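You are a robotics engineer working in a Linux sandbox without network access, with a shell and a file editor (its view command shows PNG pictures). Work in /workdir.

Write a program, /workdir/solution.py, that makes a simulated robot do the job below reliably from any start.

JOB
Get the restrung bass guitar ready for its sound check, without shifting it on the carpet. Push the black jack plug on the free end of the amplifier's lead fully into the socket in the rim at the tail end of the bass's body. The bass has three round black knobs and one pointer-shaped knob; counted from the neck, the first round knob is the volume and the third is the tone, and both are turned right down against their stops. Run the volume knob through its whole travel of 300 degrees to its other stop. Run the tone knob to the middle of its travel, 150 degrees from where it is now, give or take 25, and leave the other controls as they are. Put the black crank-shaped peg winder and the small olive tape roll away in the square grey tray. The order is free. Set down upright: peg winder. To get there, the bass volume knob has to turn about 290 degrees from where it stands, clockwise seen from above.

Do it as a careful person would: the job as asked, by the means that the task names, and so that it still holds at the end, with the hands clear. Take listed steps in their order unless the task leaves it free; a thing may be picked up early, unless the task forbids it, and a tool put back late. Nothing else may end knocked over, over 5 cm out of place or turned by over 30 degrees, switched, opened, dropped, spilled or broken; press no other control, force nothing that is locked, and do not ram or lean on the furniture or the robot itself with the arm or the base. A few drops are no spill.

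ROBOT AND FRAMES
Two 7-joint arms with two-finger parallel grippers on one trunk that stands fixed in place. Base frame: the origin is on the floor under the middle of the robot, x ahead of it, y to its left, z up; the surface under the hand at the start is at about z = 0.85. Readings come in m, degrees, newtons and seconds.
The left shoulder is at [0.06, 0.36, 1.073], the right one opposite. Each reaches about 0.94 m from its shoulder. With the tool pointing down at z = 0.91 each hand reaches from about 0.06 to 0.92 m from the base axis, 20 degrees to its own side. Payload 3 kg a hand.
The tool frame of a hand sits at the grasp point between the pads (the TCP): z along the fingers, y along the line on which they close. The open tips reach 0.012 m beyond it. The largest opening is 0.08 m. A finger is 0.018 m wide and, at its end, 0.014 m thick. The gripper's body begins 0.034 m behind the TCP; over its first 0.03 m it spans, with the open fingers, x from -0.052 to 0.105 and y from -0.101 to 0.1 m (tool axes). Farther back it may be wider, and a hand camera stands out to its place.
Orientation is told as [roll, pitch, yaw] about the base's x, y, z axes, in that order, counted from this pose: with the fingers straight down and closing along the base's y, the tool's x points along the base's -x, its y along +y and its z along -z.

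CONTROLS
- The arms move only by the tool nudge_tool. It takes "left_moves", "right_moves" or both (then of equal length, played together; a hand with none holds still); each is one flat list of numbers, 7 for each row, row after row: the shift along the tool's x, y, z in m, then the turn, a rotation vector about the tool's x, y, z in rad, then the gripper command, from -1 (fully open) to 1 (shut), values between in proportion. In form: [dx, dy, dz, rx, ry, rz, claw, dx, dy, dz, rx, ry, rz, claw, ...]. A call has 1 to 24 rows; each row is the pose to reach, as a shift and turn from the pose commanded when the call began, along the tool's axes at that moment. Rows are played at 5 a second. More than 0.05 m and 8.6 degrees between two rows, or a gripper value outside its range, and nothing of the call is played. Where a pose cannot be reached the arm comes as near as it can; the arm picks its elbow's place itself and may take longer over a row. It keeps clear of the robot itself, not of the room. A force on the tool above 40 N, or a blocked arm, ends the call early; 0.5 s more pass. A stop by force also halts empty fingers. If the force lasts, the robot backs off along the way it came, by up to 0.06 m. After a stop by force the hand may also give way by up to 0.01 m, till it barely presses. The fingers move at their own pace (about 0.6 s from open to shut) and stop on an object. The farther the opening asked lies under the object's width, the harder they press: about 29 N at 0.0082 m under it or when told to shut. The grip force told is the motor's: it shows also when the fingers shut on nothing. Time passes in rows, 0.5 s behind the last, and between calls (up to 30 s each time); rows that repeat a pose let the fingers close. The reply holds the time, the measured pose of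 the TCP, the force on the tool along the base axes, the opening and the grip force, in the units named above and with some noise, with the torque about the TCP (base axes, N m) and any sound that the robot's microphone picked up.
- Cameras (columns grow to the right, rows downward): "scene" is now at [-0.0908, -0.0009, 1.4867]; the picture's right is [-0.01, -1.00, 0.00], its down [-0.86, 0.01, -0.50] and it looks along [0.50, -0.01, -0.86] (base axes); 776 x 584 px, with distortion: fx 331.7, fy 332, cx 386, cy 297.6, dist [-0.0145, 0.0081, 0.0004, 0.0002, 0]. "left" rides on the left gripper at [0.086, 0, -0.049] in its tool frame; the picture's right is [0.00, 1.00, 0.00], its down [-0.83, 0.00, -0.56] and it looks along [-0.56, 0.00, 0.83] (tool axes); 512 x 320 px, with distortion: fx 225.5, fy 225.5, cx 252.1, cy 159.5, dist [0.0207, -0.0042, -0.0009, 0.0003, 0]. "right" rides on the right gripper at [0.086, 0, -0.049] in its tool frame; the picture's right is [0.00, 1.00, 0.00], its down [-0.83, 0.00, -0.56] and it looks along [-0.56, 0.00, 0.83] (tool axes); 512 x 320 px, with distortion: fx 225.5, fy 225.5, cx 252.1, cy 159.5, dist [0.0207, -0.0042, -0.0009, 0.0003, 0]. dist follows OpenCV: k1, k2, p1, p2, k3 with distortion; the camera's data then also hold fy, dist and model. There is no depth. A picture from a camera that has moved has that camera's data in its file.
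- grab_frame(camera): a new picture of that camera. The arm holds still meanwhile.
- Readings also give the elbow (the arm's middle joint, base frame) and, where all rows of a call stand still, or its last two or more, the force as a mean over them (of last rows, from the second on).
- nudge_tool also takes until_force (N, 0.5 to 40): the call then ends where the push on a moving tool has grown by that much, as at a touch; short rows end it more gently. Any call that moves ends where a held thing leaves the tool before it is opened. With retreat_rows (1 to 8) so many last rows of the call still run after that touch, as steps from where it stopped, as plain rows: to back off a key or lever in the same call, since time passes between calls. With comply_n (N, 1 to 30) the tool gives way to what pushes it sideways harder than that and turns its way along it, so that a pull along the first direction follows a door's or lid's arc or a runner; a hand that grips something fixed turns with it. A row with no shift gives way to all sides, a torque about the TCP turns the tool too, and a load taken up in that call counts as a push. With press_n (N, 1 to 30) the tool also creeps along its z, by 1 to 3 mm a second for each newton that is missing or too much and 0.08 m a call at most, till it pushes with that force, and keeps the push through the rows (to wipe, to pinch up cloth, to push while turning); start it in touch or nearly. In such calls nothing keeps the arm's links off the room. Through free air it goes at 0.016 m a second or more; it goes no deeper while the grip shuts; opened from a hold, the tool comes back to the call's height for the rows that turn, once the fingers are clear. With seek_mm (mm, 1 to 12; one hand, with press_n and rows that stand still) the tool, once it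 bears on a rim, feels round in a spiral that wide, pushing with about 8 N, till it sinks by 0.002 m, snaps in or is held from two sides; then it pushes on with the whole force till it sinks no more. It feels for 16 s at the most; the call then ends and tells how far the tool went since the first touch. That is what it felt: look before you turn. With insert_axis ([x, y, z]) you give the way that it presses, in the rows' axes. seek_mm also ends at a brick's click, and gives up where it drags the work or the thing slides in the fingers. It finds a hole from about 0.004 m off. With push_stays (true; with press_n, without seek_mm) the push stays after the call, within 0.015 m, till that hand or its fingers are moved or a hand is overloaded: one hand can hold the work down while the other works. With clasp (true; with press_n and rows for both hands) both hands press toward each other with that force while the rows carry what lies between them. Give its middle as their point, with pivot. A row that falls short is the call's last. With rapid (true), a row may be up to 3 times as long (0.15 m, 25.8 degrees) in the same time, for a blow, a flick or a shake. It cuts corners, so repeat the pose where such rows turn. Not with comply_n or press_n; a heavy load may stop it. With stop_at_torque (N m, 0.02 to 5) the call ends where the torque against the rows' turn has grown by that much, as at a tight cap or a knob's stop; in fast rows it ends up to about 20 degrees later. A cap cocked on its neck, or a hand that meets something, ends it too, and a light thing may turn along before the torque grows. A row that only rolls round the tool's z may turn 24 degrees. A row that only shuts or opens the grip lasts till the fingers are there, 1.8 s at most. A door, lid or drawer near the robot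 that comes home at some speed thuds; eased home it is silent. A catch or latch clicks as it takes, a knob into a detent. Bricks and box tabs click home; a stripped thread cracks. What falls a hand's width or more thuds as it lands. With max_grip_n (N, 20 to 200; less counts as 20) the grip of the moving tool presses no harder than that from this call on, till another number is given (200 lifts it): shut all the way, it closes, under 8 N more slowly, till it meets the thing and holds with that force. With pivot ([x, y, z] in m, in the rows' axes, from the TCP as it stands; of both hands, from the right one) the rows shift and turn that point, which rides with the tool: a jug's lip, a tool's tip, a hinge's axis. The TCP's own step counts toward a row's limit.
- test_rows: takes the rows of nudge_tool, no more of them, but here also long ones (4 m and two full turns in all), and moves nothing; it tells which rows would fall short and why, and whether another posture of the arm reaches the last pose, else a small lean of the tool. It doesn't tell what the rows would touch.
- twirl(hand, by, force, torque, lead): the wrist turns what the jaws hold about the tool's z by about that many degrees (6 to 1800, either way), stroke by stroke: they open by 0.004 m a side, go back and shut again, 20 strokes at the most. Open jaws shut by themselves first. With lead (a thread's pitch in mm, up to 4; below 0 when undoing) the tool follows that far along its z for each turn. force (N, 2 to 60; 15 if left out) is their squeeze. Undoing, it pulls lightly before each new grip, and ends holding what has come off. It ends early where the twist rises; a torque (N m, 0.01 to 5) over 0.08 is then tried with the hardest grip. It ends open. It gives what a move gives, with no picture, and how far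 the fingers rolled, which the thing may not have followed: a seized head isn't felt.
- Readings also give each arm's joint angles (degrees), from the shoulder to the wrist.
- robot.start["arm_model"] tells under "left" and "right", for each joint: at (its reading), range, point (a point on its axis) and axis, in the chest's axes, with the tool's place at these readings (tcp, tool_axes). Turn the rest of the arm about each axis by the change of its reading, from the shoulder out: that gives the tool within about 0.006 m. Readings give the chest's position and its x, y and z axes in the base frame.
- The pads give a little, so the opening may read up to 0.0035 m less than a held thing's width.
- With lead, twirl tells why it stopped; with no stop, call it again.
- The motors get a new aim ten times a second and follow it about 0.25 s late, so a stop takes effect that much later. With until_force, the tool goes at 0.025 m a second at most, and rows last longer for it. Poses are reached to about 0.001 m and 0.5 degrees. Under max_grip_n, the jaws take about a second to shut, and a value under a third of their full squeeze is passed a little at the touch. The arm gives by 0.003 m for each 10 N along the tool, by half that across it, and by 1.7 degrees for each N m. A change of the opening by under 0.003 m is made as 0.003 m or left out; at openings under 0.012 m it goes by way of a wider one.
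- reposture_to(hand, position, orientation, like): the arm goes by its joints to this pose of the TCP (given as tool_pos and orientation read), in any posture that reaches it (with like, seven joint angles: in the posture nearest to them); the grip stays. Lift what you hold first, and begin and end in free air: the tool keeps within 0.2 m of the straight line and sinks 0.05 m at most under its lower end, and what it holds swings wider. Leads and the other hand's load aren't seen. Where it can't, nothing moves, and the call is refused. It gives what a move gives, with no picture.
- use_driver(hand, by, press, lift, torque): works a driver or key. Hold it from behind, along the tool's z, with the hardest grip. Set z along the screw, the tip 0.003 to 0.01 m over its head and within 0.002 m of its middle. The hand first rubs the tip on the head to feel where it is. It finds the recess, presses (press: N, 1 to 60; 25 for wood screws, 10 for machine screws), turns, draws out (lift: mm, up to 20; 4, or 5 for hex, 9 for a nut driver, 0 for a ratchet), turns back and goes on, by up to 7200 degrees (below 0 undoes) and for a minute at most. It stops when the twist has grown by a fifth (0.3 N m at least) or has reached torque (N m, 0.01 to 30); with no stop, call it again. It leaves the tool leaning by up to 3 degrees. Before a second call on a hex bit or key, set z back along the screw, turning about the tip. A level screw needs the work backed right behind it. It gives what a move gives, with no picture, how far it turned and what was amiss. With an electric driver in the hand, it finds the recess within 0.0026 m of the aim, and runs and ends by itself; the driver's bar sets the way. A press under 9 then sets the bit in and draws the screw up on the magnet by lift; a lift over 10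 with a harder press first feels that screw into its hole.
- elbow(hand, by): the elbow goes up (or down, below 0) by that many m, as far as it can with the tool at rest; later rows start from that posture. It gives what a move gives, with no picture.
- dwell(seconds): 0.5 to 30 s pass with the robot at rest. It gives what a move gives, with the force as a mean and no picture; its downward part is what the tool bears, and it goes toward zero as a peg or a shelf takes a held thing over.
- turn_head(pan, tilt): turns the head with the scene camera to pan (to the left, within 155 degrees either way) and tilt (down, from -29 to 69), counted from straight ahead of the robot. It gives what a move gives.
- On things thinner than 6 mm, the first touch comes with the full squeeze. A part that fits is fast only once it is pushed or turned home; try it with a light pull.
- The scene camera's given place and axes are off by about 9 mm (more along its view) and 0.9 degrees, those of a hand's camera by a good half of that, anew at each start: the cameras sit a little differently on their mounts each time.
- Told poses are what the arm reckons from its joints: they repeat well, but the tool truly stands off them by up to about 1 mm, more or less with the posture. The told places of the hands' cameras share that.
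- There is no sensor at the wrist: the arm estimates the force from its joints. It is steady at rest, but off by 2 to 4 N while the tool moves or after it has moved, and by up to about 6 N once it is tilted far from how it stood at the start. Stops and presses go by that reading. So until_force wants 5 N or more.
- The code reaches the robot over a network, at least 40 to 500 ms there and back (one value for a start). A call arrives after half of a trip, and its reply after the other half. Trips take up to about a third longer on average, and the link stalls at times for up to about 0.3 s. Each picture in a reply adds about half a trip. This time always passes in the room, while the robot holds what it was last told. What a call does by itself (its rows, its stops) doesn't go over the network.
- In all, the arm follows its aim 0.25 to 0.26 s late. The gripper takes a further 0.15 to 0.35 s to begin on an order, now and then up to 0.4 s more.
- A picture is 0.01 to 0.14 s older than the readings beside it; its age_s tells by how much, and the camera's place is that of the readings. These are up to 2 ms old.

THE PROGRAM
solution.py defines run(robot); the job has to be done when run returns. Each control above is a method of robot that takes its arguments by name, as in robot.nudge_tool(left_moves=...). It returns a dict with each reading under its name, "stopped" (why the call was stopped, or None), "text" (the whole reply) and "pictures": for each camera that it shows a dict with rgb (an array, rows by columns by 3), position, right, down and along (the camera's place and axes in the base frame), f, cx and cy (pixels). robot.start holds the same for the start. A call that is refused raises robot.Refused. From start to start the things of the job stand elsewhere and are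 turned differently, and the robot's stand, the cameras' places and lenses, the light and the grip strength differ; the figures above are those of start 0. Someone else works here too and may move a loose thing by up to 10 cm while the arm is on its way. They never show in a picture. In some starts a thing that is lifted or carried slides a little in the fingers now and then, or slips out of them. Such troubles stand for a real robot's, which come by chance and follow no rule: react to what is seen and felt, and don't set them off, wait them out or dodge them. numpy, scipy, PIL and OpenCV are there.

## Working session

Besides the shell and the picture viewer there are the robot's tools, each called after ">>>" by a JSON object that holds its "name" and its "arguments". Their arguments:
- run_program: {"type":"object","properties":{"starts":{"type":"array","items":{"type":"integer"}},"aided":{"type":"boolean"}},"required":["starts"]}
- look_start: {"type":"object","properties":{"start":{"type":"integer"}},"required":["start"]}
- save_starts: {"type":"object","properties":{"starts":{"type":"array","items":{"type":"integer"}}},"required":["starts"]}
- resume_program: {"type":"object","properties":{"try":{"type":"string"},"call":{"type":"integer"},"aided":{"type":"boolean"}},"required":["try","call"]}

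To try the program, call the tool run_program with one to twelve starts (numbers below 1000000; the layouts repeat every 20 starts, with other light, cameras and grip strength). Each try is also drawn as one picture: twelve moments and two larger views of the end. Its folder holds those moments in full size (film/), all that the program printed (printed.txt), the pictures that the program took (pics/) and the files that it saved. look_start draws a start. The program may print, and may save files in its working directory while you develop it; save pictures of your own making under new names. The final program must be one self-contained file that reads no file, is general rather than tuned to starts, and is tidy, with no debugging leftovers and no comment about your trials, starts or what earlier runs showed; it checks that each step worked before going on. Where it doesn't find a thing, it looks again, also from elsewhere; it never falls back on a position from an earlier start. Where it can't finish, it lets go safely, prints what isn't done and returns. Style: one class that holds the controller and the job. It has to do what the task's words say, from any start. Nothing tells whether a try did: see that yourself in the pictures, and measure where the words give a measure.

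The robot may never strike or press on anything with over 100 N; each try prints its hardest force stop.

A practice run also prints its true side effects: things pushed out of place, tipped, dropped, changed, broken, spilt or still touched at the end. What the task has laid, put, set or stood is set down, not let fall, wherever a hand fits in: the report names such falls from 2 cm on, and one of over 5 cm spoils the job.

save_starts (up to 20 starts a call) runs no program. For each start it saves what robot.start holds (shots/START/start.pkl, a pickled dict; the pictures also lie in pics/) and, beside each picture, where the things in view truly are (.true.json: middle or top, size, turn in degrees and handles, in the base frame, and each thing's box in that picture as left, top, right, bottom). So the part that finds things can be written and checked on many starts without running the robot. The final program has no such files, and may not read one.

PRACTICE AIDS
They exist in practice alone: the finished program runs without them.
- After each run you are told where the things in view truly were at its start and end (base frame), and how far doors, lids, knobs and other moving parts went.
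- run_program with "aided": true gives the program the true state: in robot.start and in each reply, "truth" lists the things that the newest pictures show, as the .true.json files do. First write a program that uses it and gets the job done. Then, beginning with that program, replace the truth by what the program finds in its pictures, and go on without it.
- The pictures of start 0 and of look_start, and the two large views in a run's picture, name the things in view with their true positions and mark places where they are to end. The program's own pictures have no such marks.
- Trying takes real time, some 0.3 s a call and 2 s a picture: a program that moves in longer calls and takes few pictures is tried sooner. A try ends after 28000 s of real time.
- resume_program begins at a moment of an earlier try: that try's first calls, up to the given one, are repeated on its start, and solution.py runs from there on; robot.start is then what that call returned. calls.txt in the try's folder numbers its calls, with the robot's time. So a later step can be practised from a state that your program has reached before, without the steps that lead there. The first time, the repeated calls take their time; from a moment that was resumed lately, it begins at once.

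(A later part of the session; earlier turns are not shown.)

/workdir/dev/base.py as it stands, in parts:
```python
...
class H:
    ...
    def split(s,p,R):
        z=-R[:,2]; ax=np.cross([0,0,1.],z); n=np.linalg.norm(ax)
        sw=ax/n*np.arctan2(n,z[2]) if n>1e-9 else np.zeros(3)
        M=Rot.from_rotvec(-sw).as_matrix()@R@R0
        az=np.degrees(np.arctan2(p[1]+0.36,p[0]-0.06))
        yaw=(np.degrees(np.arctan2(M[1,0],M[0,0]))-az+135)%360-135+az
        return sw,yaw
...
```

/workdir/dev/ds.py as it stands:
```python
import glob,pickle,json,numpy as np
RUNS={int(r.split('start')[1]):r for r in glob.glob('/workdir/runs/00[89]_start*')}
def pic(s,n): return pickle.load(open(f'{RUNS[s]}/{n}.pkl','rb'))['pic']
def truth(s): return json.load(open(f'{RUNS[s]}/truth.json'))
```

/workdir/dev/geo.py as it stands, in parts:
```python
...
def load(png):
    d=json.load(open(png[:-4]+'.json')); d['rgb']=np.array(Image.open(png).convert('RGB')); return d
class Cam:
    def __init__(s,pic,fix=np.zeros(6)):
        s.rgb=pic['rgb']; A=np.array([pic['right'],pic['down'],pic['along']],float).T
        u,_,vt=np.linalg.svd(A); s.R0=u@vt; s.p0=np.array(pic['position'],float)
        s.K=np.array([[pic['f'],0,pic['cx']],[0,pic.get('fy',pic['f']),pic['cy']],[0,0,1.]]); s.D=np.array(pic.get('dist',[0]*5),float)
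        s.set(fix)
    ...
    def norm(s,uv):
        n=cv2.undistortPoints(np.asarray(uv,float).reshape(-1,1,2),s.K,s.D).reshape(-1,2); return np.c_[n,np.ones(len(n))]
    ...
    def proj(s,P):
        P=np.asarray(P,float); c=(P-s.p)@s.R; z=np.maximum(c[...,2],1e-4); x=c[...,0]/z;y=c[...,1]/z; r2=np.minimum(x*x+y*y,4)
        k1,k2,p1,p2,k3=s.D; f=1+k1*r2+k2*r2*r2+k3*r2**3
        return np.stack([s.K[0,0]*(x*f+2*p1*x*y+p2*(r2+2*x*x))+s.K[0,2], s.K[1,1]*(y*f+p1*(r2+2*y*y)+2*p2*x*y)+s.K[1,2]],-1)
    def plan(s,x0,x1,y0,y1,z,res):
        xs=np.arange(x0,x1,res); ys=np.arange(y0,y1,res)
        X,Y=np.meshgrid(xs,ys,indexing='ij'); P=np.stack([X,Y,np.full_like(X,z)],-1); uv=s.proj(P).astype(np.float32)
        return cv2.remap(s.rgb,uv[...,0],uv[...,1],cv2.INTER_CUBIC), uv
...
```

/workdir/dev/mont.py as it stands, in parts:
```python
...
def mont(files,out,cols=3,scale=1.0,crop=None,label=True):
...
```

```bash
cd /workdir; cat > dev/col.py <<'E'
import sys; sys.path.insert(0,'dev')
from geo import *; from ds import *
FX=pickle.load(open('dev/fixes.pkl','rb'))
def samp(c,P):
    uv=c.proj(np.array(P,float)); ok=(uv[:,0]>0)&(uv[:,0]<511)&(uv[:,1]>0)&(uv[:,1]<228)
    uv=uv[ok].round().astype(int); return np.median(c.rgb[uv[:,1],uv[:,0]],0) if len(uv) else np.full(3,np.nan)
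def ft(c,w):
    l=np.log((c+6)/(w+6)); return '%5.2f %5.2f %5.2f'%(l.mean(),l[2]-l[0],l[1]-(l[0]+l[2])/2)
print('        wood | carpet | rim | floor | tapetop | handle | bass')
for s in sorted(RUNS):
    T=truth(s); C=lambda n:Cam(pic(s,n),FX[s][:6]); o=np.array(T['bass tone knob']['centre'])-[0.684,-0.187,0.898]
    g=np.random.default_rng(0).uniform(-1,1,(200,3))
    c=C('s1'); w=samp(c,o+[0.55,-0.6,0.85]+g*[.15,.15,0]); car=samp(c,o+[0.6,-0.36,0.85]+g*[.1,.03,0])
    G=T['grey tray']; R=Rot.from_euler('z',G['yaw'],degrees=True); a=np.linspace(-.04,.04,20)
    rim=np.r_[np.c_[a,a*0+.0485,a*0],np.c_[a,a*0-.0485,a*0],np.c_[a*0+.0535,a,a*0],np.c_[a*0-.0535,a,a*0]]
    c=C('g0'); r=samp(c,R.apply(rim)+np.r_[G['centre'][:2],.875]); f=samp(c,np.r_[G['centre'][:2],.854]+g*[.02,.02,0])
    t=np.linspace(0,6.28,30); tp=samp(C('t0'),np.r_[T['olive masking tape roll']['centre'][:2],.868]+np.c_[np.cos(t),np.sin(t),t*0]*.0122)
    W=T['peg winder']; y=np.radians(W['yaw']); hd=samp(C('w1'),np.r_[W['centre'][:2],.9]+.0145*np.array([np.cos(y),np.sin(y),0])+g*[.002,.002,.015])
    b=samp(C('s2'),o+[0.50,-0.11,0.9]+g*[.03,.05,0])
    print(s,w.astype(int),'|',' | '.join(ft(x,w) for x in (car,r,f,tp,hd,b)))
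E
python3 dev/col.py
```

```text
        wood | carpet | rim | floor | tapetop | handle | bass
20 [254 225 163] | -1.18  0.88 -0.20 | -0.53  0.53 -0.07 | -0.74  0.55 -0.08 | -0.62 -0.15  0.08 | -1.91  0.15 -0.10 | -0.20 -0.03 -0.01
21 [201 175 133] | -1.10  0.99 -0.20 | -0.53  0.57 -0.02 | -0.66  0.59 -0.03 | -0.48 -0.17  0.16 | -1.61 -0.10  0.04 | -0.22  0.00  0.02
22 [173 149 116] | -1.06  0.95 -0.19 | -0.43  0.58 -0.04 | -0.43  0.61 -0.04 | -0.50 -0.17  0.15 | -1.44 -0.05  0.02 | -0.05  0.00  0.01
23 [192 156 114] | -1.13  0.97 -0.19 | -0.53  0.59 -0.05 | -0.73  0.59 -0.06 | -0.74 -0.18  0.16 | -1.62 -0.05  0.00 | -0.26 -0.01  0.00
24 [176 160 128] | -1.12  0.97 -0.19 | -0.50  0.58 -0.04 | -0.66  0.61 -0.03 | -0.46 -0.16  0.14 | -1.86  0.02  0.01 | -0.22  0.00  0.00
25 [181 157 121] | -1.10  0.95 -0.16 | -0.47  0.56 -0.05 | -0.45  0.60 -0.04 | -0.42 -0.15  0.15 | -1.75  0.16 -0.02 | -0.18  0.00  0.00
26 [192 162 112] | -1.11  0.96 -0.19 | -0.51  0.58 -0.05 | -0.79  0.60 -0.07 | -0.72 -0.18  0.14 | -2.12  0.09 -0.02 | -0.34  0.00 -0.00
27 [171 148 106] | -1.12  0.96 -0.20 | -0.63  0.61 -0.05 | -0.64  0.62 -0.06 | -0.61 -0.10  0.11 | -1.85  0.11 -0.07 | -0.26  0.01 -0.01
28 [172 140 101] | -1.21  0.96 -0.20 | -0.69  0.55 -0.06 | -0.68  0.61 -0.06 | -0.50 -0.16  0.14 | -1.75  0.02 -0.03 | -0.20  0.01  0.00
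29 [221 180 129] | -1.12  0.91 -0.20 | -0.48  0.54 -0.05 | -0.68  0.56 -0.06 | -0.32 -0.14  0.13 | -1.46 -0.11 -0.01 | -0.32 -0.03  0.01
30 [152 129  93] |   nan   nan   nan | -0.63  0.59 -0.05 | -0.55  0.62 -0.05 | -0.40 -0.15  0.13 | -1.52 -0.07 -0.02 | -0.06  0.02  0.00
31 [193 165 122] | -1.12  0.94 -0.17 | -0.50  0.57 -0.05 | -0.56  0.58 -0.04 | -0.37 -0.16  0.16 | -1.62 -0.09  0.01 |  0.03  0.01  0.01
32 [154 132 100] |   nan   nan   nan | -0.54  0.59 -0.06 | -0.66  0.60 -0.05 | -0.31 -0.15  0.14 | -1.61 -0.04 -0.03 | -0.10  0.02  0.00
33 [183 155 110] | -1.14  0.96 -0.20 | -0.53  0.60 -0.05 | -0.60  0.60 -0.05 | -0.62 -0.15  0.16 | -1.60 -0.04 -0.02 | -0.23  0.01 -0.00
34 [177 153 119] | -1.39  0.95 -0.18 | -0.54  0.58 -0.01 | -0.57  0.59 -0.03 | -0.54 -0.14  0.17 | -1.52 -0.10  0.01 | -0.05  0.01  0.02
35 [155 125  90] | -1.14  0.94 -0.18 | -0.42  0.46 -0.02 | -0.40  0.60 -0.03 | -0.23 -0.13  0.16 | -1.51  0.05 -0.04 |  0.07  0.02  0.01
36 [210 190 150] | -1.10  0.96 -0.17 | -0.53  0.57 -0.04 | -0.80  0.60 -0.03 | -0.47 -0.16  0.14 | -1.86  0.05 -0.02 | -0.12  0.05  0.00
37 [199 178 139] | -1.11  0.98 -0.20 | -0.56  0.51 -0.01 | -0.56  0.61 -0.05 | -0.46 -0.15  0.11 | -1.53 -0.08  0.01 | -0.04  0.01  0.00
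38 [193 163 125] | -1.14  0.94 -0.17 | -0.50  0.52 -0.05 | -0.44  0.58 -0.04 | -0.94 -0.20  0.17 | -1.75 -0.07 -0.02 | -0.08  0.01  0.02
39 [207 173 128] | -1.06  0.96 -0.19 | -0.64  0.60 -0.06 | -0.82  0.60 -0.04 | -0.86 -0.13  0.15 | -1.73 -0.13  0.02 | -0.39  0.01 -0.00
```

```bash
cd /workdir; cat > dev/side.py <<'E'
import sys; sys.path.insert(0,'dev')
from geo import *; from ds import *; from mont import mont
FX=pickle.load(open('dev/fixes.pkl','rb'))
ims=[]
for s in (20,29,34,36):
    T=truth(s); W=T['peg winder']; y=np.radians(W['yaw']); c=Cam(pic(s,'w1'),FX[s][:6])
    a=np.arange(-0.03,0.03,0.00015); z=np.arange(0.935,0.84,-0.00015); A,Z=np.meshgrid(a,z)
    P=np.stack([W['centre'][0]+A*np.cos(y),W['centre'][1]+A*np.sin(y),Z],-1); uv=c.proj(P).astype(np.float32)
    im=cv2.remap(c.rgb,uv[...,0],uv[...,1],cv2.INTER_CUBIC); im=(255*(im/255)**0.5).astype(np.uint8)
    for k in range(-2,3): im[::6,int((k*0.01+0.03)/0.00015)]=(255,0,0)
    for k in range(85,94): im[int((0.935-k/100)/0.00015),::6]=(255,0,0)
    ims.append(im)
mont(ims,'/tmp/m.png',4,1)
E
python3 dev/side.py
```

```text
(no output)
```

View /tmp/m.png

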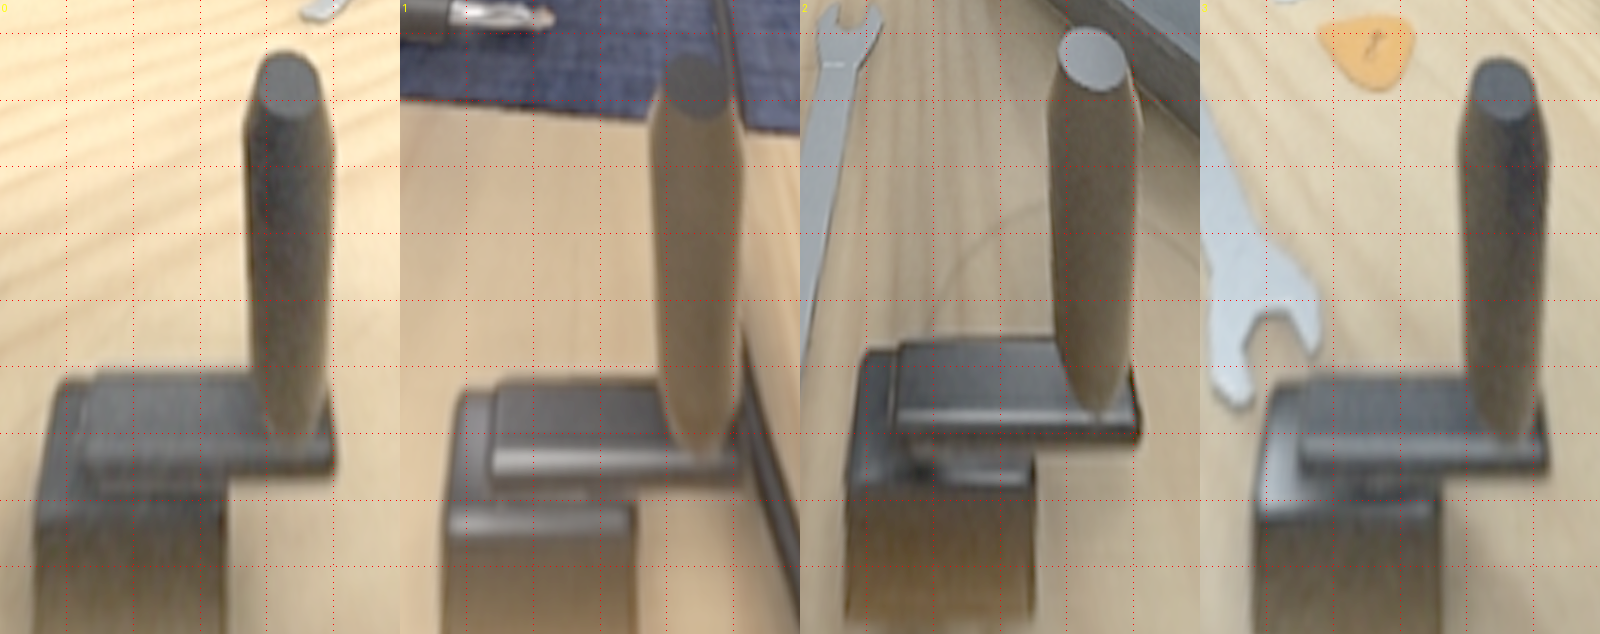

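```bash
cd /workdir; cat > dev/crops.py <<'E'
import sys; sys.path.insert(0,'dev')
from geo import *; from ds import *; from mont import mont
FX=pickle.load(open('dev/fixes.pkl','rb'))
ims=[]
for s in sorted(RUNS):
    T=truth(s); o=np.array(T['bass tone knob']['centre'])-[0.684,-0.187,0.898]; o=(o/0.05).round()*0.05
    row=[]
    c=Cam(pic(s,'p0'),FX[s][:6]); a,_=c.plan(o[0]+.55,o[0]+.64,o[1]-.415,o[1]-.385,.8562,0.0006)
    c=Cam(pic(s,'p1'),FX[s][:6]); b,_=c.plan(o[0]+.55,o[0]+.64,o[1]-.415,o[1]-.385,.8562,0.0006)
    c=Cam(pic(s,'k0'),FX[s][:6]); k,_=c.plan(o[0]+.666,o[0]+.702,o[1]-.2045,o[1]-.1685,.9045,0.00048)
    c=Cam(pic(s,'k1'),FX[s][:6]); k2,_=c.plan(o[0]+.666,o[0]+.702,o[1]-.2045,o[1]-.1685,.9045,0.00048)
    js=[]
    for n in ('j0','j1'):
        c=Cam(pic(s,n),FX[s][:6]); u=c.proj(o+[0.7194,-0.242,0.868]); js.append(cv2.resize(cv2.getRectSubPix(c.rgb,(50,50),tuple(u)),(75,75),interpolation=cv2.INTER_CUBIC))
    im=np.zeros((150,255,3),np.uint8); im[:150,:50]=a[:150,:50]; im[:150,50:100]=b[:150,:50]; im[:75,100:175]=k[:75,:75]; im[75:,100:175]=k2[:75,:75]; im[:75,175:250]=js[0]; im[75:,175:250]=js[1]
    ims.append(im)
mont(ims,'/tmp/m.png',5,1.3,label=False)
E
python3 dev/crops.py
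```

```text
(no output)
```

View /tmp/m.png

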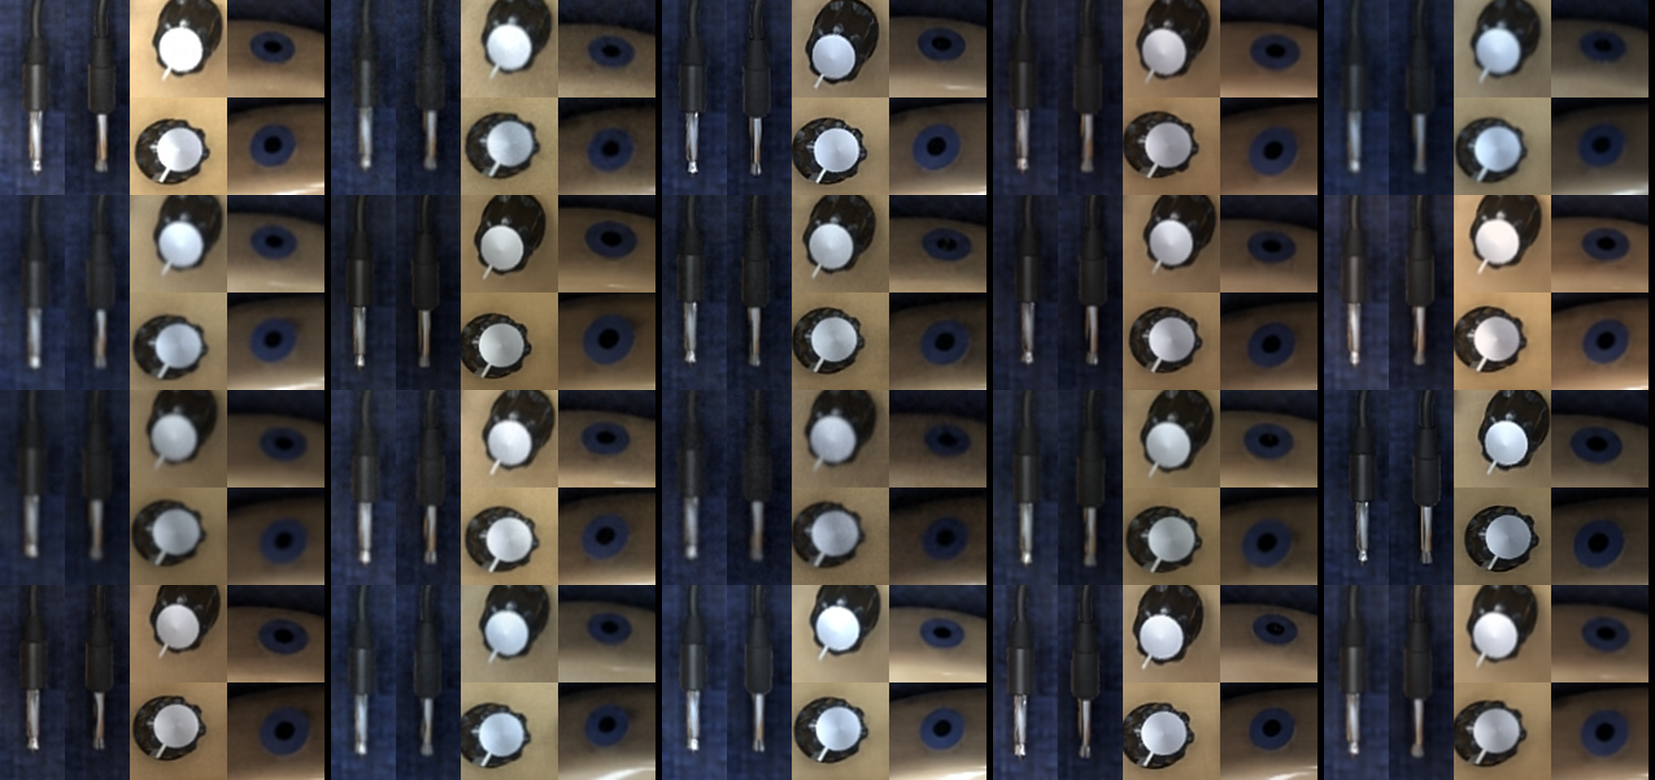

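```bash
cd /workdir; cat > dev/amp.py <<'E'
import sys; sys.path.insert(0,'dev')
from geo import *; from ds import *; from mont import mont
FX=pickle.load(open('dev/fixes.pkl','rb'))
ims=[]
def box(x0,x1,y0,y1,z0,z1): return np.array([[x,y,z] for x in(x0,x1) for y in(y0,y1) for z in(z0,z1)])
def draw(c,o):
    im=cv2.resize(c.rgb,None,fx=1.5,fy=1.5,interpolation=cv2.INTER_CUBIC); im=(255*(im/255)**0.7).astype(np.uint8)
    B=box(0.825,0.975,-0.78,-0.54,0.85,1.10)+o
    for i in range(8):
        for j in range(i):
            if bin(i^j).count('1')==1:
                u=c.proj(np.linspace(B[i],B[j],20))*1.5; cv2.polylines(im,[u.astype(np.int32)],False,(255,0,0),1)
    L=np.array([[.808,-.576,1.053],[0.791,-0.576,1.053],[0.765,-0.575,1.04],[0.745,-0.572,1.002],[0.73,-0.565,0.94],[0.715,-0.555,0.88],[0.69,-0.52,0.853],[0.675,-0.45,0.853]])+o
    for u in c.proj(L)*1.5: cv2.circle(im,tuple(u.astype(int).tolist()),2,(0,255,0),-1)
    return im
for s,n in ((34,'s1'),(34,'s3'),(38,'w0'),(37,'w1')):
    T=truth(s); o=np.array(T['bass tone knob']['centre'])-[0.684,-0.187,0.898]; o=(o/0.05).round()*0.05
    ims.append(draw(Cam(pic(s,n),FX[s][:6]),o))
ims.append(draw(Cam(load('shots/0/pics/000_scene.png')),np.zeros(3))[:480,-768:])
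mont(ims,'/tmp/m.png',2,1,label=False)
E
python3 dev/amp.py
```

```text
(no output)
```

View /tmp/m.png

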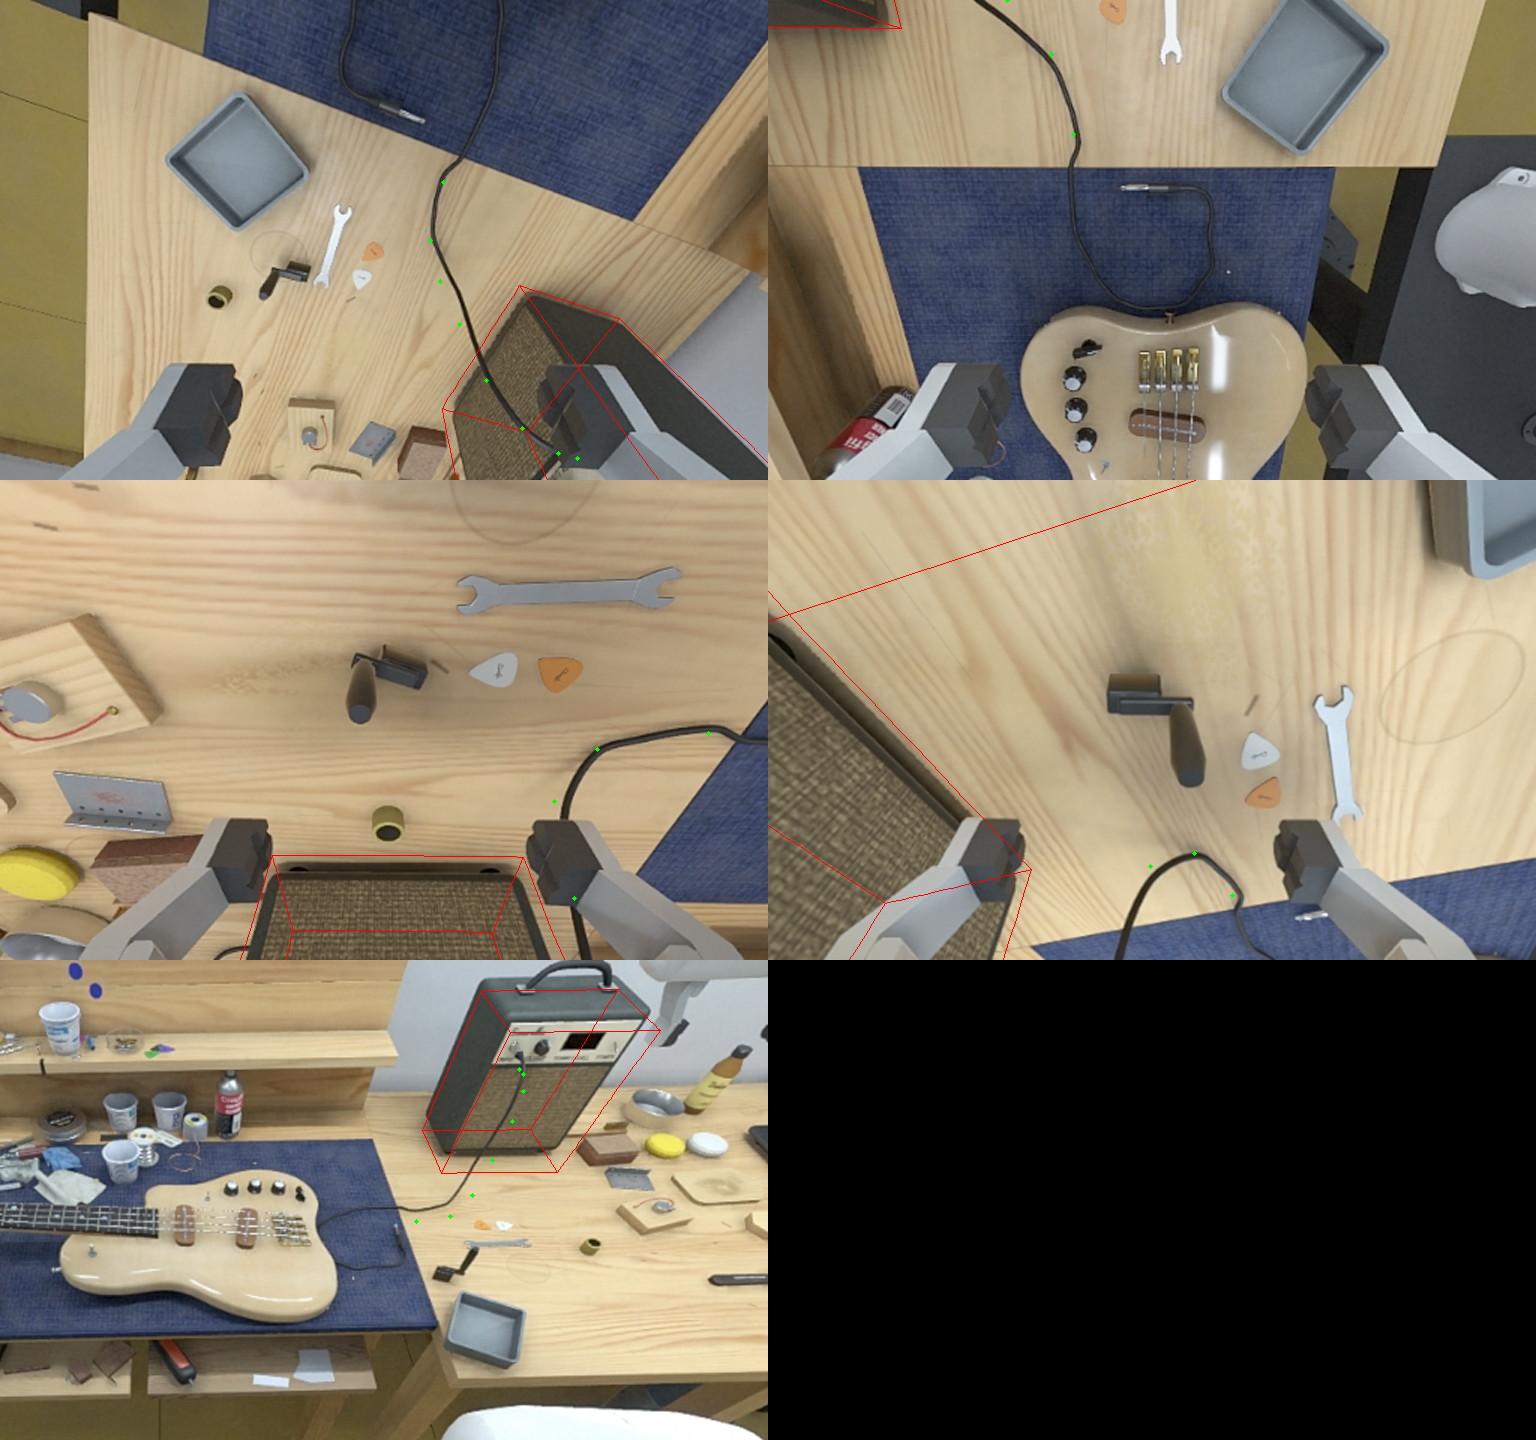

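```bash
cd /workdir
mkdir -p dev/src; cat > dev/src/a_head.py <<'E'
"""Get the bass ready for its sound check: tidy up, set two knobs and plug the lead in.

Things are found by fitting their shapes to pictures from the right hand's camera, whose mount is
calibrated on the grain of the bench. Lengths are in metres, angles in degrees, forces in newtons.
"""
from itertools import product
from types import SimpleNamespace

import cv2
import numpy as np
from scipy.optimize import least_squares
from scipy.spatial import ConvexHull
from scipy.spatial.transform import Rotation

UP = np.array([0.0, 0.0, 1.0])
FINGERS_DOWN = np.diag([-1.0, 1.0, -1.0])
BENCH = 0.85


def turned(vector):
    """The rotation matrix for a rotation vector in degrees."""
    return Rotation.from_rotvec(np.asarray(vector, float), degrees=True).as_matrix()


def facing(yaw, pitch=0.0, roll=0.0):
    """The tool's axes for an orientation as the robot tells it."""
    return Rotation.from_euler("xyz", [roll, pitch, yaw], degrees=True).as_matrix() @ FINGERS_DOWN


def heading(vector):
    return np.degrees(np.arctan2(vector[1], vector[0]))


def wrapped(angle, period=360):
    return (angle + period / 2) % period - period / 2


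def ramp(value, zero, one):
    return np.clip((value - zero) / (one - zero), 0, 1)


def block(*spans):
    """The corners of a box, given its spans along x, y and z."""
    return np.array(list(product(*spans)), float)


def rod(profile, at=(0, 0, 0), along_x=False):
    """Points on a round part, given as (distance along its axis, radius) pairs."""
    angles = np.radians(np.arange(0, 360, 15))
    points = np.array([(r * np.cos(a), r * np.sin(a), t) for t, r in profile for a in angles])
    return (points[:, [2, 0, 1]] if along_x else points) + at


def shape(looks, cell, symmetry=360, tint=None):
    """A thing as convex parts, listed under the look that they have in a picture."""
    return SimpleNamespace(looks=looks, cell=cell, symmetry=symmetry, tint=tint,
                           parts=next(iter(looks.values())))


# The things, each in a frame of its own that lies on the bench.
TAPE_WIDTH, TAPE_HEIGHT = 0.027, 0.018
TAPE = shape({"roll": [rod([(0, TAPE_WIDTH / 2), (TAPE_HEIGHT, TAPE_WIDTH / 2)])]}, 0.003, 0, "olive")

# The winder's z runs up its handle, and its head lies towards -x.
WINDER = shape({"black": [block((-0.037, -0.010), (-0.007, 0.007), (0, 0.021)),
                          block((-0.0305, 0.0055), (-0.005, 0.005), (0.021, 0.025)),
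                          rod([(0.025, 0.0045), (0.064, 0.0063), (0.074, 0.0045)])]}, 0.003)

TRAY_HALF, TRAY_HEIGHT, TRAY_FLOOR = np.array([0.055, 0.05]), 0.025, 0.004
TRAY = shape({"grey": [np.vstack([rod([(0, 0.005), (TRAY_HEIGHT, 0.007)], (*(TRAY_HALF - 0.007) * side, 0))
                                  for side in product((-1, 1), repeat=2)])]}, 0.006, 180)

# The plug's x runs from the barrel's front along the pin.
PIN_LENGTH, BARREL_RADIUS = 0.0305, 0.0062
PIN = rod([(0, 0.003), (PIN_LENGTH, 0.003)], (0, 0, BARREL_RADIUS), along_x=True)
BARREL = rod([(-0.034, 0.0035), (-0.022, BARREL_RADIUS), (0, BARREL_RADIUS)], (0, 0, BARREL_RADIUS), along_x=True)
PLUG = shape({"foreign": [PIN, BARREL], "metal": [PIN]}, 0.002)

# The bass's frame lies under the tone knob, with y along the knobs towards the neck.
CAPS = {"volume": np.array([-0.009, 0.085, 0.0612]), "boost": np.array([0.0003, 0.043, 0.0575]),
        "tone": np.array([0.0, 0.0, 0.0545])}
KNOB_WIDTH = 0.0256
KNOBS = shape({"fitting": [rod([(-0.014, 0.013), (-0.001, 0.011)], cap) for cap in CAPS.values()]
               + [rod([(-0.012, 0.011), (0, 0.006)], (-0.017, -0.0385, 0.05))]}, 0.003)

# The amplifier's frame lies under the middle of its front, with x into the cabinet.
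AMPLIFIER = shape({"cabinet": [block((0, 0.15), (-0.115, 0.115), (0.008, 0.16))]}, 0.006)


class SoundCheck:
    """The controller and the job."""

E
cat > dev/src/c_see.py <<'E'
    # Pictures

    def add_view(self, picture, gap):
        """Keep a picture of the hand camera, with a mask of what the fingers leave free."""
        left, _, right = np.linalg.svd(np.transpose([picture["right"], picture["down"], picture["along"]]))
        view = SimpleNamespace(
            rgb=np.asarray(picture["rgb"], np.uint8), place=np.array(picture["position"], float), axes=left @ right,
            lens=np.array([[picture["f"], 0, picture["cx"]], [0, picture.get("fy", picture["f"]), picture["cy"]],
                           [0, 0, 1]], float),
            dist=np.array(picture.get("dist", [0] * 5), float), maps={}, grain=None)
        view.free = np.zeros(view.rgb.shape[:2], np.uint8)
        view.free[2:-2, 2:-2] = 1
        tool = view.axes @ np.array([[0, 1, 0], [-0.829, 0, -0.559], [-0.559, 0, 0.829]])
        for side in (-1, 1):
            finger = np.vstack([block((-0.011, 0.011), (gap / 2 - 0.003, gap / 2 + 0.017), (0.014,)),
                                block((-0.022, 0.014), (gap / 2 - 0.003, gap / 2 + 0.03), (-0.04,))])
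            self.hide(view, view.place + (finger * [1, side, 1] - [0.086, 0, -0.049]) @ tool.T)
        self.views.append(view)
        return view

    def hide(self, view, points):
        cv2.fillConvexPoly(view.free, cv2.convexHull(self.project(view, points).astype(np.int32)), 0)

    def camera(self, view):
        """The camera's place and axes, corrected for how it sits on its mount."""
        return view.place + view.axes @ self.mount[:3], view.axes @ turned(self.mount[3:])

    def project(self, view, points):
        place, axes = self.camera(view)
        local = (points - place) @ axes
        x, y = (np.clip(local[..., k] / np.maximum(local[..., 2], 1e-3), -3, 3) for k in (0, 1))
        k1, k2, p1, p2, k3 = view.dist
        r2 = np.minimum(x * x + y * y, 3)
        radial = 1 + r2 * (k1 + r2 * (k2 + r2 * k3))
        bent = np.stack([x * radial + 2 * p1 * x * y + p2 * (r2 + 2 * x * x),
                         y * radial + 2 * p2 * x * y + p1 * (r2 + 2 * y * y)], -1)
        return (bent * view.lens.diagonal()[:2] + view.lens[:2, 2]).astype(np.float32)

    def on_bench(self, view, rays):
        """Where rays, given in the camera's axes, meet the bench."""
        place, axes = self.camera(view)
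        rays = rays @ axes.T
        return place + rays * ((BENCH - place[2]) / rays[:, 2:])

    def sample(self, view, image, points, outside=0):
        """The image's values at a two-dimensional array of points."""
        return cv2.remap(image, self.project(view, points), None, cv2.INTER_LINEAR, borderValue=outside)

    def grain(self, view):
        """Marks on the bench in a view: their places, descriptors and rays."""
        if view.grain is None:
            step = max(0.0005, (view.place[2] - BENCH) * 0.0031)
            corner = self.on_bench(view, np.array([[0, -0.1, 1.0]]))[0] - [260 * step, 260 * step, 0]
            grid = corner + np.moveaxis(np.mgrid[:520, :520, :1], 0, -1)[:, :, 0] * step
            grey = cv2.GaussianBlur(view.rgb.mean(2).astype(np.float32), (0, 0), 0.7)
            grey = np.log(self.sample(view, grey, grid) + 10)
            grey = np.clip((grey - cv2.GaussianBlur(grey, (0, 0), 12)) * 400 + 128, 0, 255).astype(np.uint8)
            free = cv2.erode(self.sample(view, view.free, grid), np.ones((15, 15), np.uint8))
            marks, codes = cv2.SIFT_create(1500, contrastThreshold=0.01).detectAndCompute(grey, free)
            places = corner + np.array([(m.pt[1] - 0.25, m.pt[0] - 0.25, 0) for m in marks]).reshape(-1, 3) * step
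            place, axes = self.camera(view)
            view.grain = places, codes, (places - place) @ axes
        return view.grain

    def calibrate(self, views):
        """Correct the camera's mount, so that the views agree about the marks on the bench."""
        for view in views:
            places, codes, rays = self.grain(view)
            for other in self.calibrated:
                other_places, other_codes, other_rays = other.grain
                if min(len(places), len(other_places)) < 10:
                    continue
                pairs = np.array([(a.queryIdx, a.trainIdx) for a, b in cv2.BFMatcher().knnMatch(codes, other_codes, 2)
                                  if a.distance < 0.85 * b.distance], int).reshape(-1, 2)
                pairs = pairs[np.linalg.norm(places[pairs[:, 0]] - other_places[pairs[:, 1]], axis=1) < 0.025]
                if len(pairs) > 6:
                    pairs = pairs[::len(pairs) // 80 + 1]
                    self.matches.append((view, rays[pairs[:, 0]], other, other_rays[pairs[:, 1]]))
            self.calibrated.append(view)
        spread = np.repeat([0.005, 0.5], 3)

        def misfit(scaled):
            self.mount = scaled * spread
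            return np.concatenate([0.3 * scaled] + [1000 * (self.on_bench(a, p) - self.on_bench(b, q))[:, :2].ravel()
                                                    for a, p, b, q in self.matches])
        for scale in (3, 1, 0.5):
            misfit(least_squares(misfit, self.mount / spread, loss="cauchy", f_scale=scale, xtol=1e-4).x)

    def learn_wood(self, views):
        """Take the bench's colour as the measure for all other colours."""
        pixels = np.concatenate([view.rgb[view.free > 0][::7] for view in views]).astype(np.float32)
        self.wood = np.median(pixels[pixels[:, 0] >= np.median(pixels[:, 0])], axis=0)

    def evidence(self, view, look):
        """How far each pixel has a look, from 0 to 1."""
        if not view.maps:
            sharp = cv2.GaussianBlur(view.rgb.astype(np.float32), (0, 0), 0.6) / self.wood + 0.03
            red, green, blue = np.moveaxis(np.log(cv2.GaussianBlur(sharp, (0, 0), 0.7)), 2, 0)
            light, cool, leafy = (red + green + blue) / 3, 2 * (blue - green), green - (red + blue) / 2

            def against(channel, operation, size):
                return sharp[..., channel] / cv2.morphologyEx(sharp[..., channel], operation, np.ones((size, size)))
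            carpet = ramp(cool, 0.9, 1.15)
            black = ramp(against(2, cv2.MORPH_CLOSE, 61), 0.65, 0.35) * (1 - carpet)
            grey = ramp(cool, 0.25, 0.5) * (1 - carpet)
            olive = ramp(leafy, 0.05, 0.11) * ramp(leafy, 0.45, 0.35) * ramp(green - red, -0.08, -0.01)
            dim = ramp(light, -0.7, -1.1) * (1 - carpet)
            metal = np.maximum(ramp(against(0, cv2.MORPH_OPEN, 21), 1.7, 2.6), grey * ramp(light, -1.1, -0.7))
            view.maps = {"black": black, "olive": olive, "roll": np.maximum(olive, black), "metal": metal,
                         "grey": grey * ramp(light, -1.9, -1.5), "cabinet": ramp(light, -0.55, -0.85) * (1 - carpet),
                         "foreign": np.maximum.reduce([dim, grey, metal]), "fitting": np.maximum(black, grey),
                         "cap": ramp(against(2, cv2.MORPH_CLOSE, 61), 0.3, 0.7) * ramp(cool, 0.1, 0.3),
                         "ring": np.maximum(ramp(cool, 0.2, 0.8), ramp(against(0, cv2.MORPH_CLOSE, 41), 0.6, 0.3))}
        return view.maps[look]

    # Finding things

    def probes(self, parts, cell):
        """Points well inside a shape, and points just around it."""
        corners = np.vstack(parts)
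        spans = zip(corners.min(0) - [4 * cell, 4 * cell, -cell / 2], corners.max(0) + 4 * cell)
        points = block(*(np.arange(low, high, step) for (low, high), step in zip(spans, (cell / 2, cell / 2, 2 * cell))))
        points = points[np.random.default_rng(0).permutation(len(points))[:20000]]
        hulls = [ConvexHull(part).equations for part in parts]
        depth = np.min([(points @ hull[:, :3].T + hull[:, 3]).max(1) for hull in hulls], axis=0)
        return points[depth < -0.3 * cell][:50], points[(depth > 1.5 * cell) & (depth < 3 * cell)][:70]

    def candidates(self, model, views, middle, reach):
        """Rough poses within reach of a place at which the views show the shape best."""
        cell = model.cell
        margin = int(np.linalg.norm(np.vstack(model.parts)[:, :2], axis=1).max() / cell) + 8
        size = 2 * int(reach / cell) + 1
        corner = np.array([*middle[:2], 0]) - np.array([1, 1, 0]) * (size // 2 + margin) * cell
        grid = corner + np.moveaxis(np.mgrid[:size + 2 * margin, :size + 2 * margin, :1], 0, -1)[:, :, 0] * cell
        yaws = np.arange(0, model.symmetry or 1, min(15, 300 / margin))
        score = np.zeros((len(yaws), size, size), np.float32)
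        for look, parts in model.looks.items():
            maps = [np.where(view.free, self.evidence(view, look), np.nan).astype(np.float32) for view in views]
            layers = {}
            for points, sign in zip(self.probes(parts, cell), (1, -1)):
                for point in points:
                    if point[2] not in layers:
                        level = grid + (middle[2] + point[2]) * UP
                        seen = [self.sample(view, image, level, np.nan) for view, image in zip(views, maps)]
                        count = np.isfinite(seen).sum(0)
                        blend = (np.fmin.reduce(seen) + np.nansum(seen, 0) / np.maximum(count, 1)) / 2
                        layers[point[2]] = np.where(count, blend, 0.3).astype(np.float32)
                    offsets = (point[0] + 1j * point[1]) * np.exp(1j * np.radians(yaws)) / cell
                    for plane, offset in zip(score, offsets):
                        i, j = margin + round(offset.real), margin + round(offset.imag)
                        plane += sign / len(points) * layers[point[2]][i:i + size, j:j + size]
        poses = []
        for _ in range(4):
            k, i, j = np.unravel_index(score.argmax(), score.shape)
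            poses.append(np.array([*grid[i + margin, j + margin, :2], middle[2], yaws[k]]))
            alike = abs(wrapped(yaws - yaws[k], model.symmetry or 360)) < 50
            score[alike, max(i - 8, 0):i + 9, max(j - 8, 0):j + 9] = -9
        return poses

    def outline(self, view, parts, pose, patch):
        """The mask of a posed shape in an enlarged patch of a view."""
        mask = np.zeros(patch.weight.shape, np.uint8)
        axes = turned(pose[3] * UP)
        for part in parts:
            pixels = (self.project(view, part @ axes.T + pose[:3]) - patch.corner + 0.5) * patch.zoom - 0.5
            cv2.fillConvexPoly(mask, cv2.convexHull((pixels * 16).astype(np.int32)), 1, shift=4)
        return mask

    def patch(self, view, look, parts, pose):
        """The part of a view around a posed shape, enlarged and weighted towards the look's edges."""
        pixels = self.project(view, np.vstack(parts) @ turned(pose[3] * UP).T + pose[:3])
        low = np.maximum(pixels.min(0) - 18, 0).astype(int)
        high = np.minimum(pixels.max(0) + 18, view.free.shape[::-1]).astype(int)
        if (high - low).min() < 20:
            return None
        zoom = int(np.clip(330 // (high - low).max(), 1, 6))

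        def cut(image):
            return cv2.resize(image[low[1]:high[1], low[0]:high[0]].astype(np.float32), None, fx=zoom, fy=zoom)
        value, free = cut(self.evidence(view, look)), cut(view.free)
        local = cv2.GaussianBlur(value * free, (0, 0), 3 * zoom) / (cv2.GaussianBlur(free, (0, 0), 3 * zoom) + 1e-3)
        return SimpleNamespace(corner=low, zoom=zoom, cut=cut, value=value, free=free > 0.5,
                               weight=(value - 0.6 * local - 0.2) * free / zoom ** 2)

    def fit(self, model, views, pose, free=(0, 1, 3)):
        """Shift and turn a shape until its outline lies on the pictures, and rate the result."""
        pose = np.array(pose, float)
        patches = [(view, parts, self.patch(view, look, parts, pose))
                   for look, parts in model.looks.items() for view in views]
        patches = [entry for entry in patches if entry[2] is not None]
        centre = np.vstack(model.parts).mean(0) * [1, 1, 0]

        def cover(trial):
            return sum(float(np.vdot(self.outline(view, parts, trial, patch), patch.weight))
                       for view, parts, patch in patches)

        def stepped(axis, step):
            if axis < 3:
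                return pose + np.eye(4)[axis] * step
            turn = 2000 * step * 0.03 / max(np.abs(np.vstack(model.parts) - centre)[:, :2].max(), 0.015)
            return pose + [*(turned(pose[3] * UP) - turned((pose[3] + turn) * UP)) @ centre, turn]
        best, step = cover(pose), model.cell
        moves = list(product([axis for axis in free if axis < 3 or model.symmetry], (-1, 1)))
        for _ in range(60):
            score, trial = max(((cover(t), t) for t in (stepped(axis, sign * step) for axis, sign in moves)),
                               key=lambda entry: entry[0])
            if score > best:
                best, pose = score, trial
            elif step > 0.0002:
                step /= 2
            else:
                break
        return SimpleNamespace(model=model, place=pose[:3], yaw=wrapped(pose[3]), axes=turned(pose[3] * UP),
                               quality=self.rate(model, patches, pose))

    def rate(self, model, patches, pose):
        """How much more the inside of the outline has the thing's look than its surroundings."""
        contrasts, tints = [], []
        for view, parts, patch in patches:
            mask = self.outline(view, parts, pose, patch)
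            distance = cv2.distanceTransform(1 - mask, cv2.DIST_L2, 3) / patch.zoom
            inside, around = (mask > 0) & patch.free, (distance > 1.5) & (distance < 6) & patch.free
            pixels = self.project(view, np.vstack(parts) @ turned(pose[3] * UP).T + pose[:3])
            shown = ((pixels > 0) & (pixels < view.free.shape[::-1])).all(1).mean() * inside.sum() / (mask.sum() + 1)
            if shown > 0.3 and around.any():
                contrasts.append(patch.value[inside].mean() - patch.value[around].mean())
                tints.append(patch.cut(self.evidence(view, model.tint))[inside].mean() if model.tint else 1)
        return float(np.mean(contrasts) * ramp(np.mean(tints), 0.08, 0.25)) if contrasts else 0.0

    def find(self, models, views, middle, reach):
        """The best fit of any of the shapes within reach of a place."""
        fits = [self.fit(model, views, pose) for model in models
                for pose in self.candidates(model, views, np.asarray(middle, float), reach)]
        return max(fits, key=lambda thing: thing.quality)

E
cat > dev/off.py <<'E'
import sys,time,importlib; sys.path.insert(0,'/workdir/dev'); sys.path.insert(0,'/workdir')
from ds import *
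import types,numpy as np,cv2
S=types.ModuleType('S'); exec(open('/workdir/dev/src/a_head.py').read()+open('/workdir/dev/src/c_see.py').read(),S.__dict__)
def new():
    j=S.SoundCheck.__new__(S.SoundCheck); j.views=[]; j.calibrated=[]; j.matches=[]; j.mount=np.zeros(6); return j
def off(s):
    T=truth(s); o=np.array(T['bass tone knob']['centre'])-[0.684,-0.187,0.898]; return (o/0.05).round()*0.05
def job(s,names='s0 s1 s2 s3'):
    j=new(); V={n:j.add_view(pic(s,n),0.08) for n in 's0 s1 s2 s3 k0 k1 j0 j1 p0 p1 w0 w1 t0 g0'.split()}
    sv=[V[n] for n in names.split()]; j.calibrate(sv); j.learn_wood(sv[:4]); return j,V,sv
E
cat > dev/t1.py <<'E'
from off import *; from mont import mont
ims=[]
for s,n in ((21,'s1'),(20,'s0'),(32,'s2'),(28,'w1')):
    j,V,sv=job(s); v=V[n]; E=lambda k:j.evidence(v,k)
    ims+=[v.rgb*(0.5+0.5*v.free[...,None]),np.dstack([E('black'),E('olive'),E('grey')])*255,np.dstack([E('metal'),E('foreign')*0.6,E('cabinet')])*255]
mont([i.astype(np.uint8) for i in ims],'/tmp/m.png',3,1,label=False)
E
cd dev; python3 t1.py
```

```text
(no output)
```

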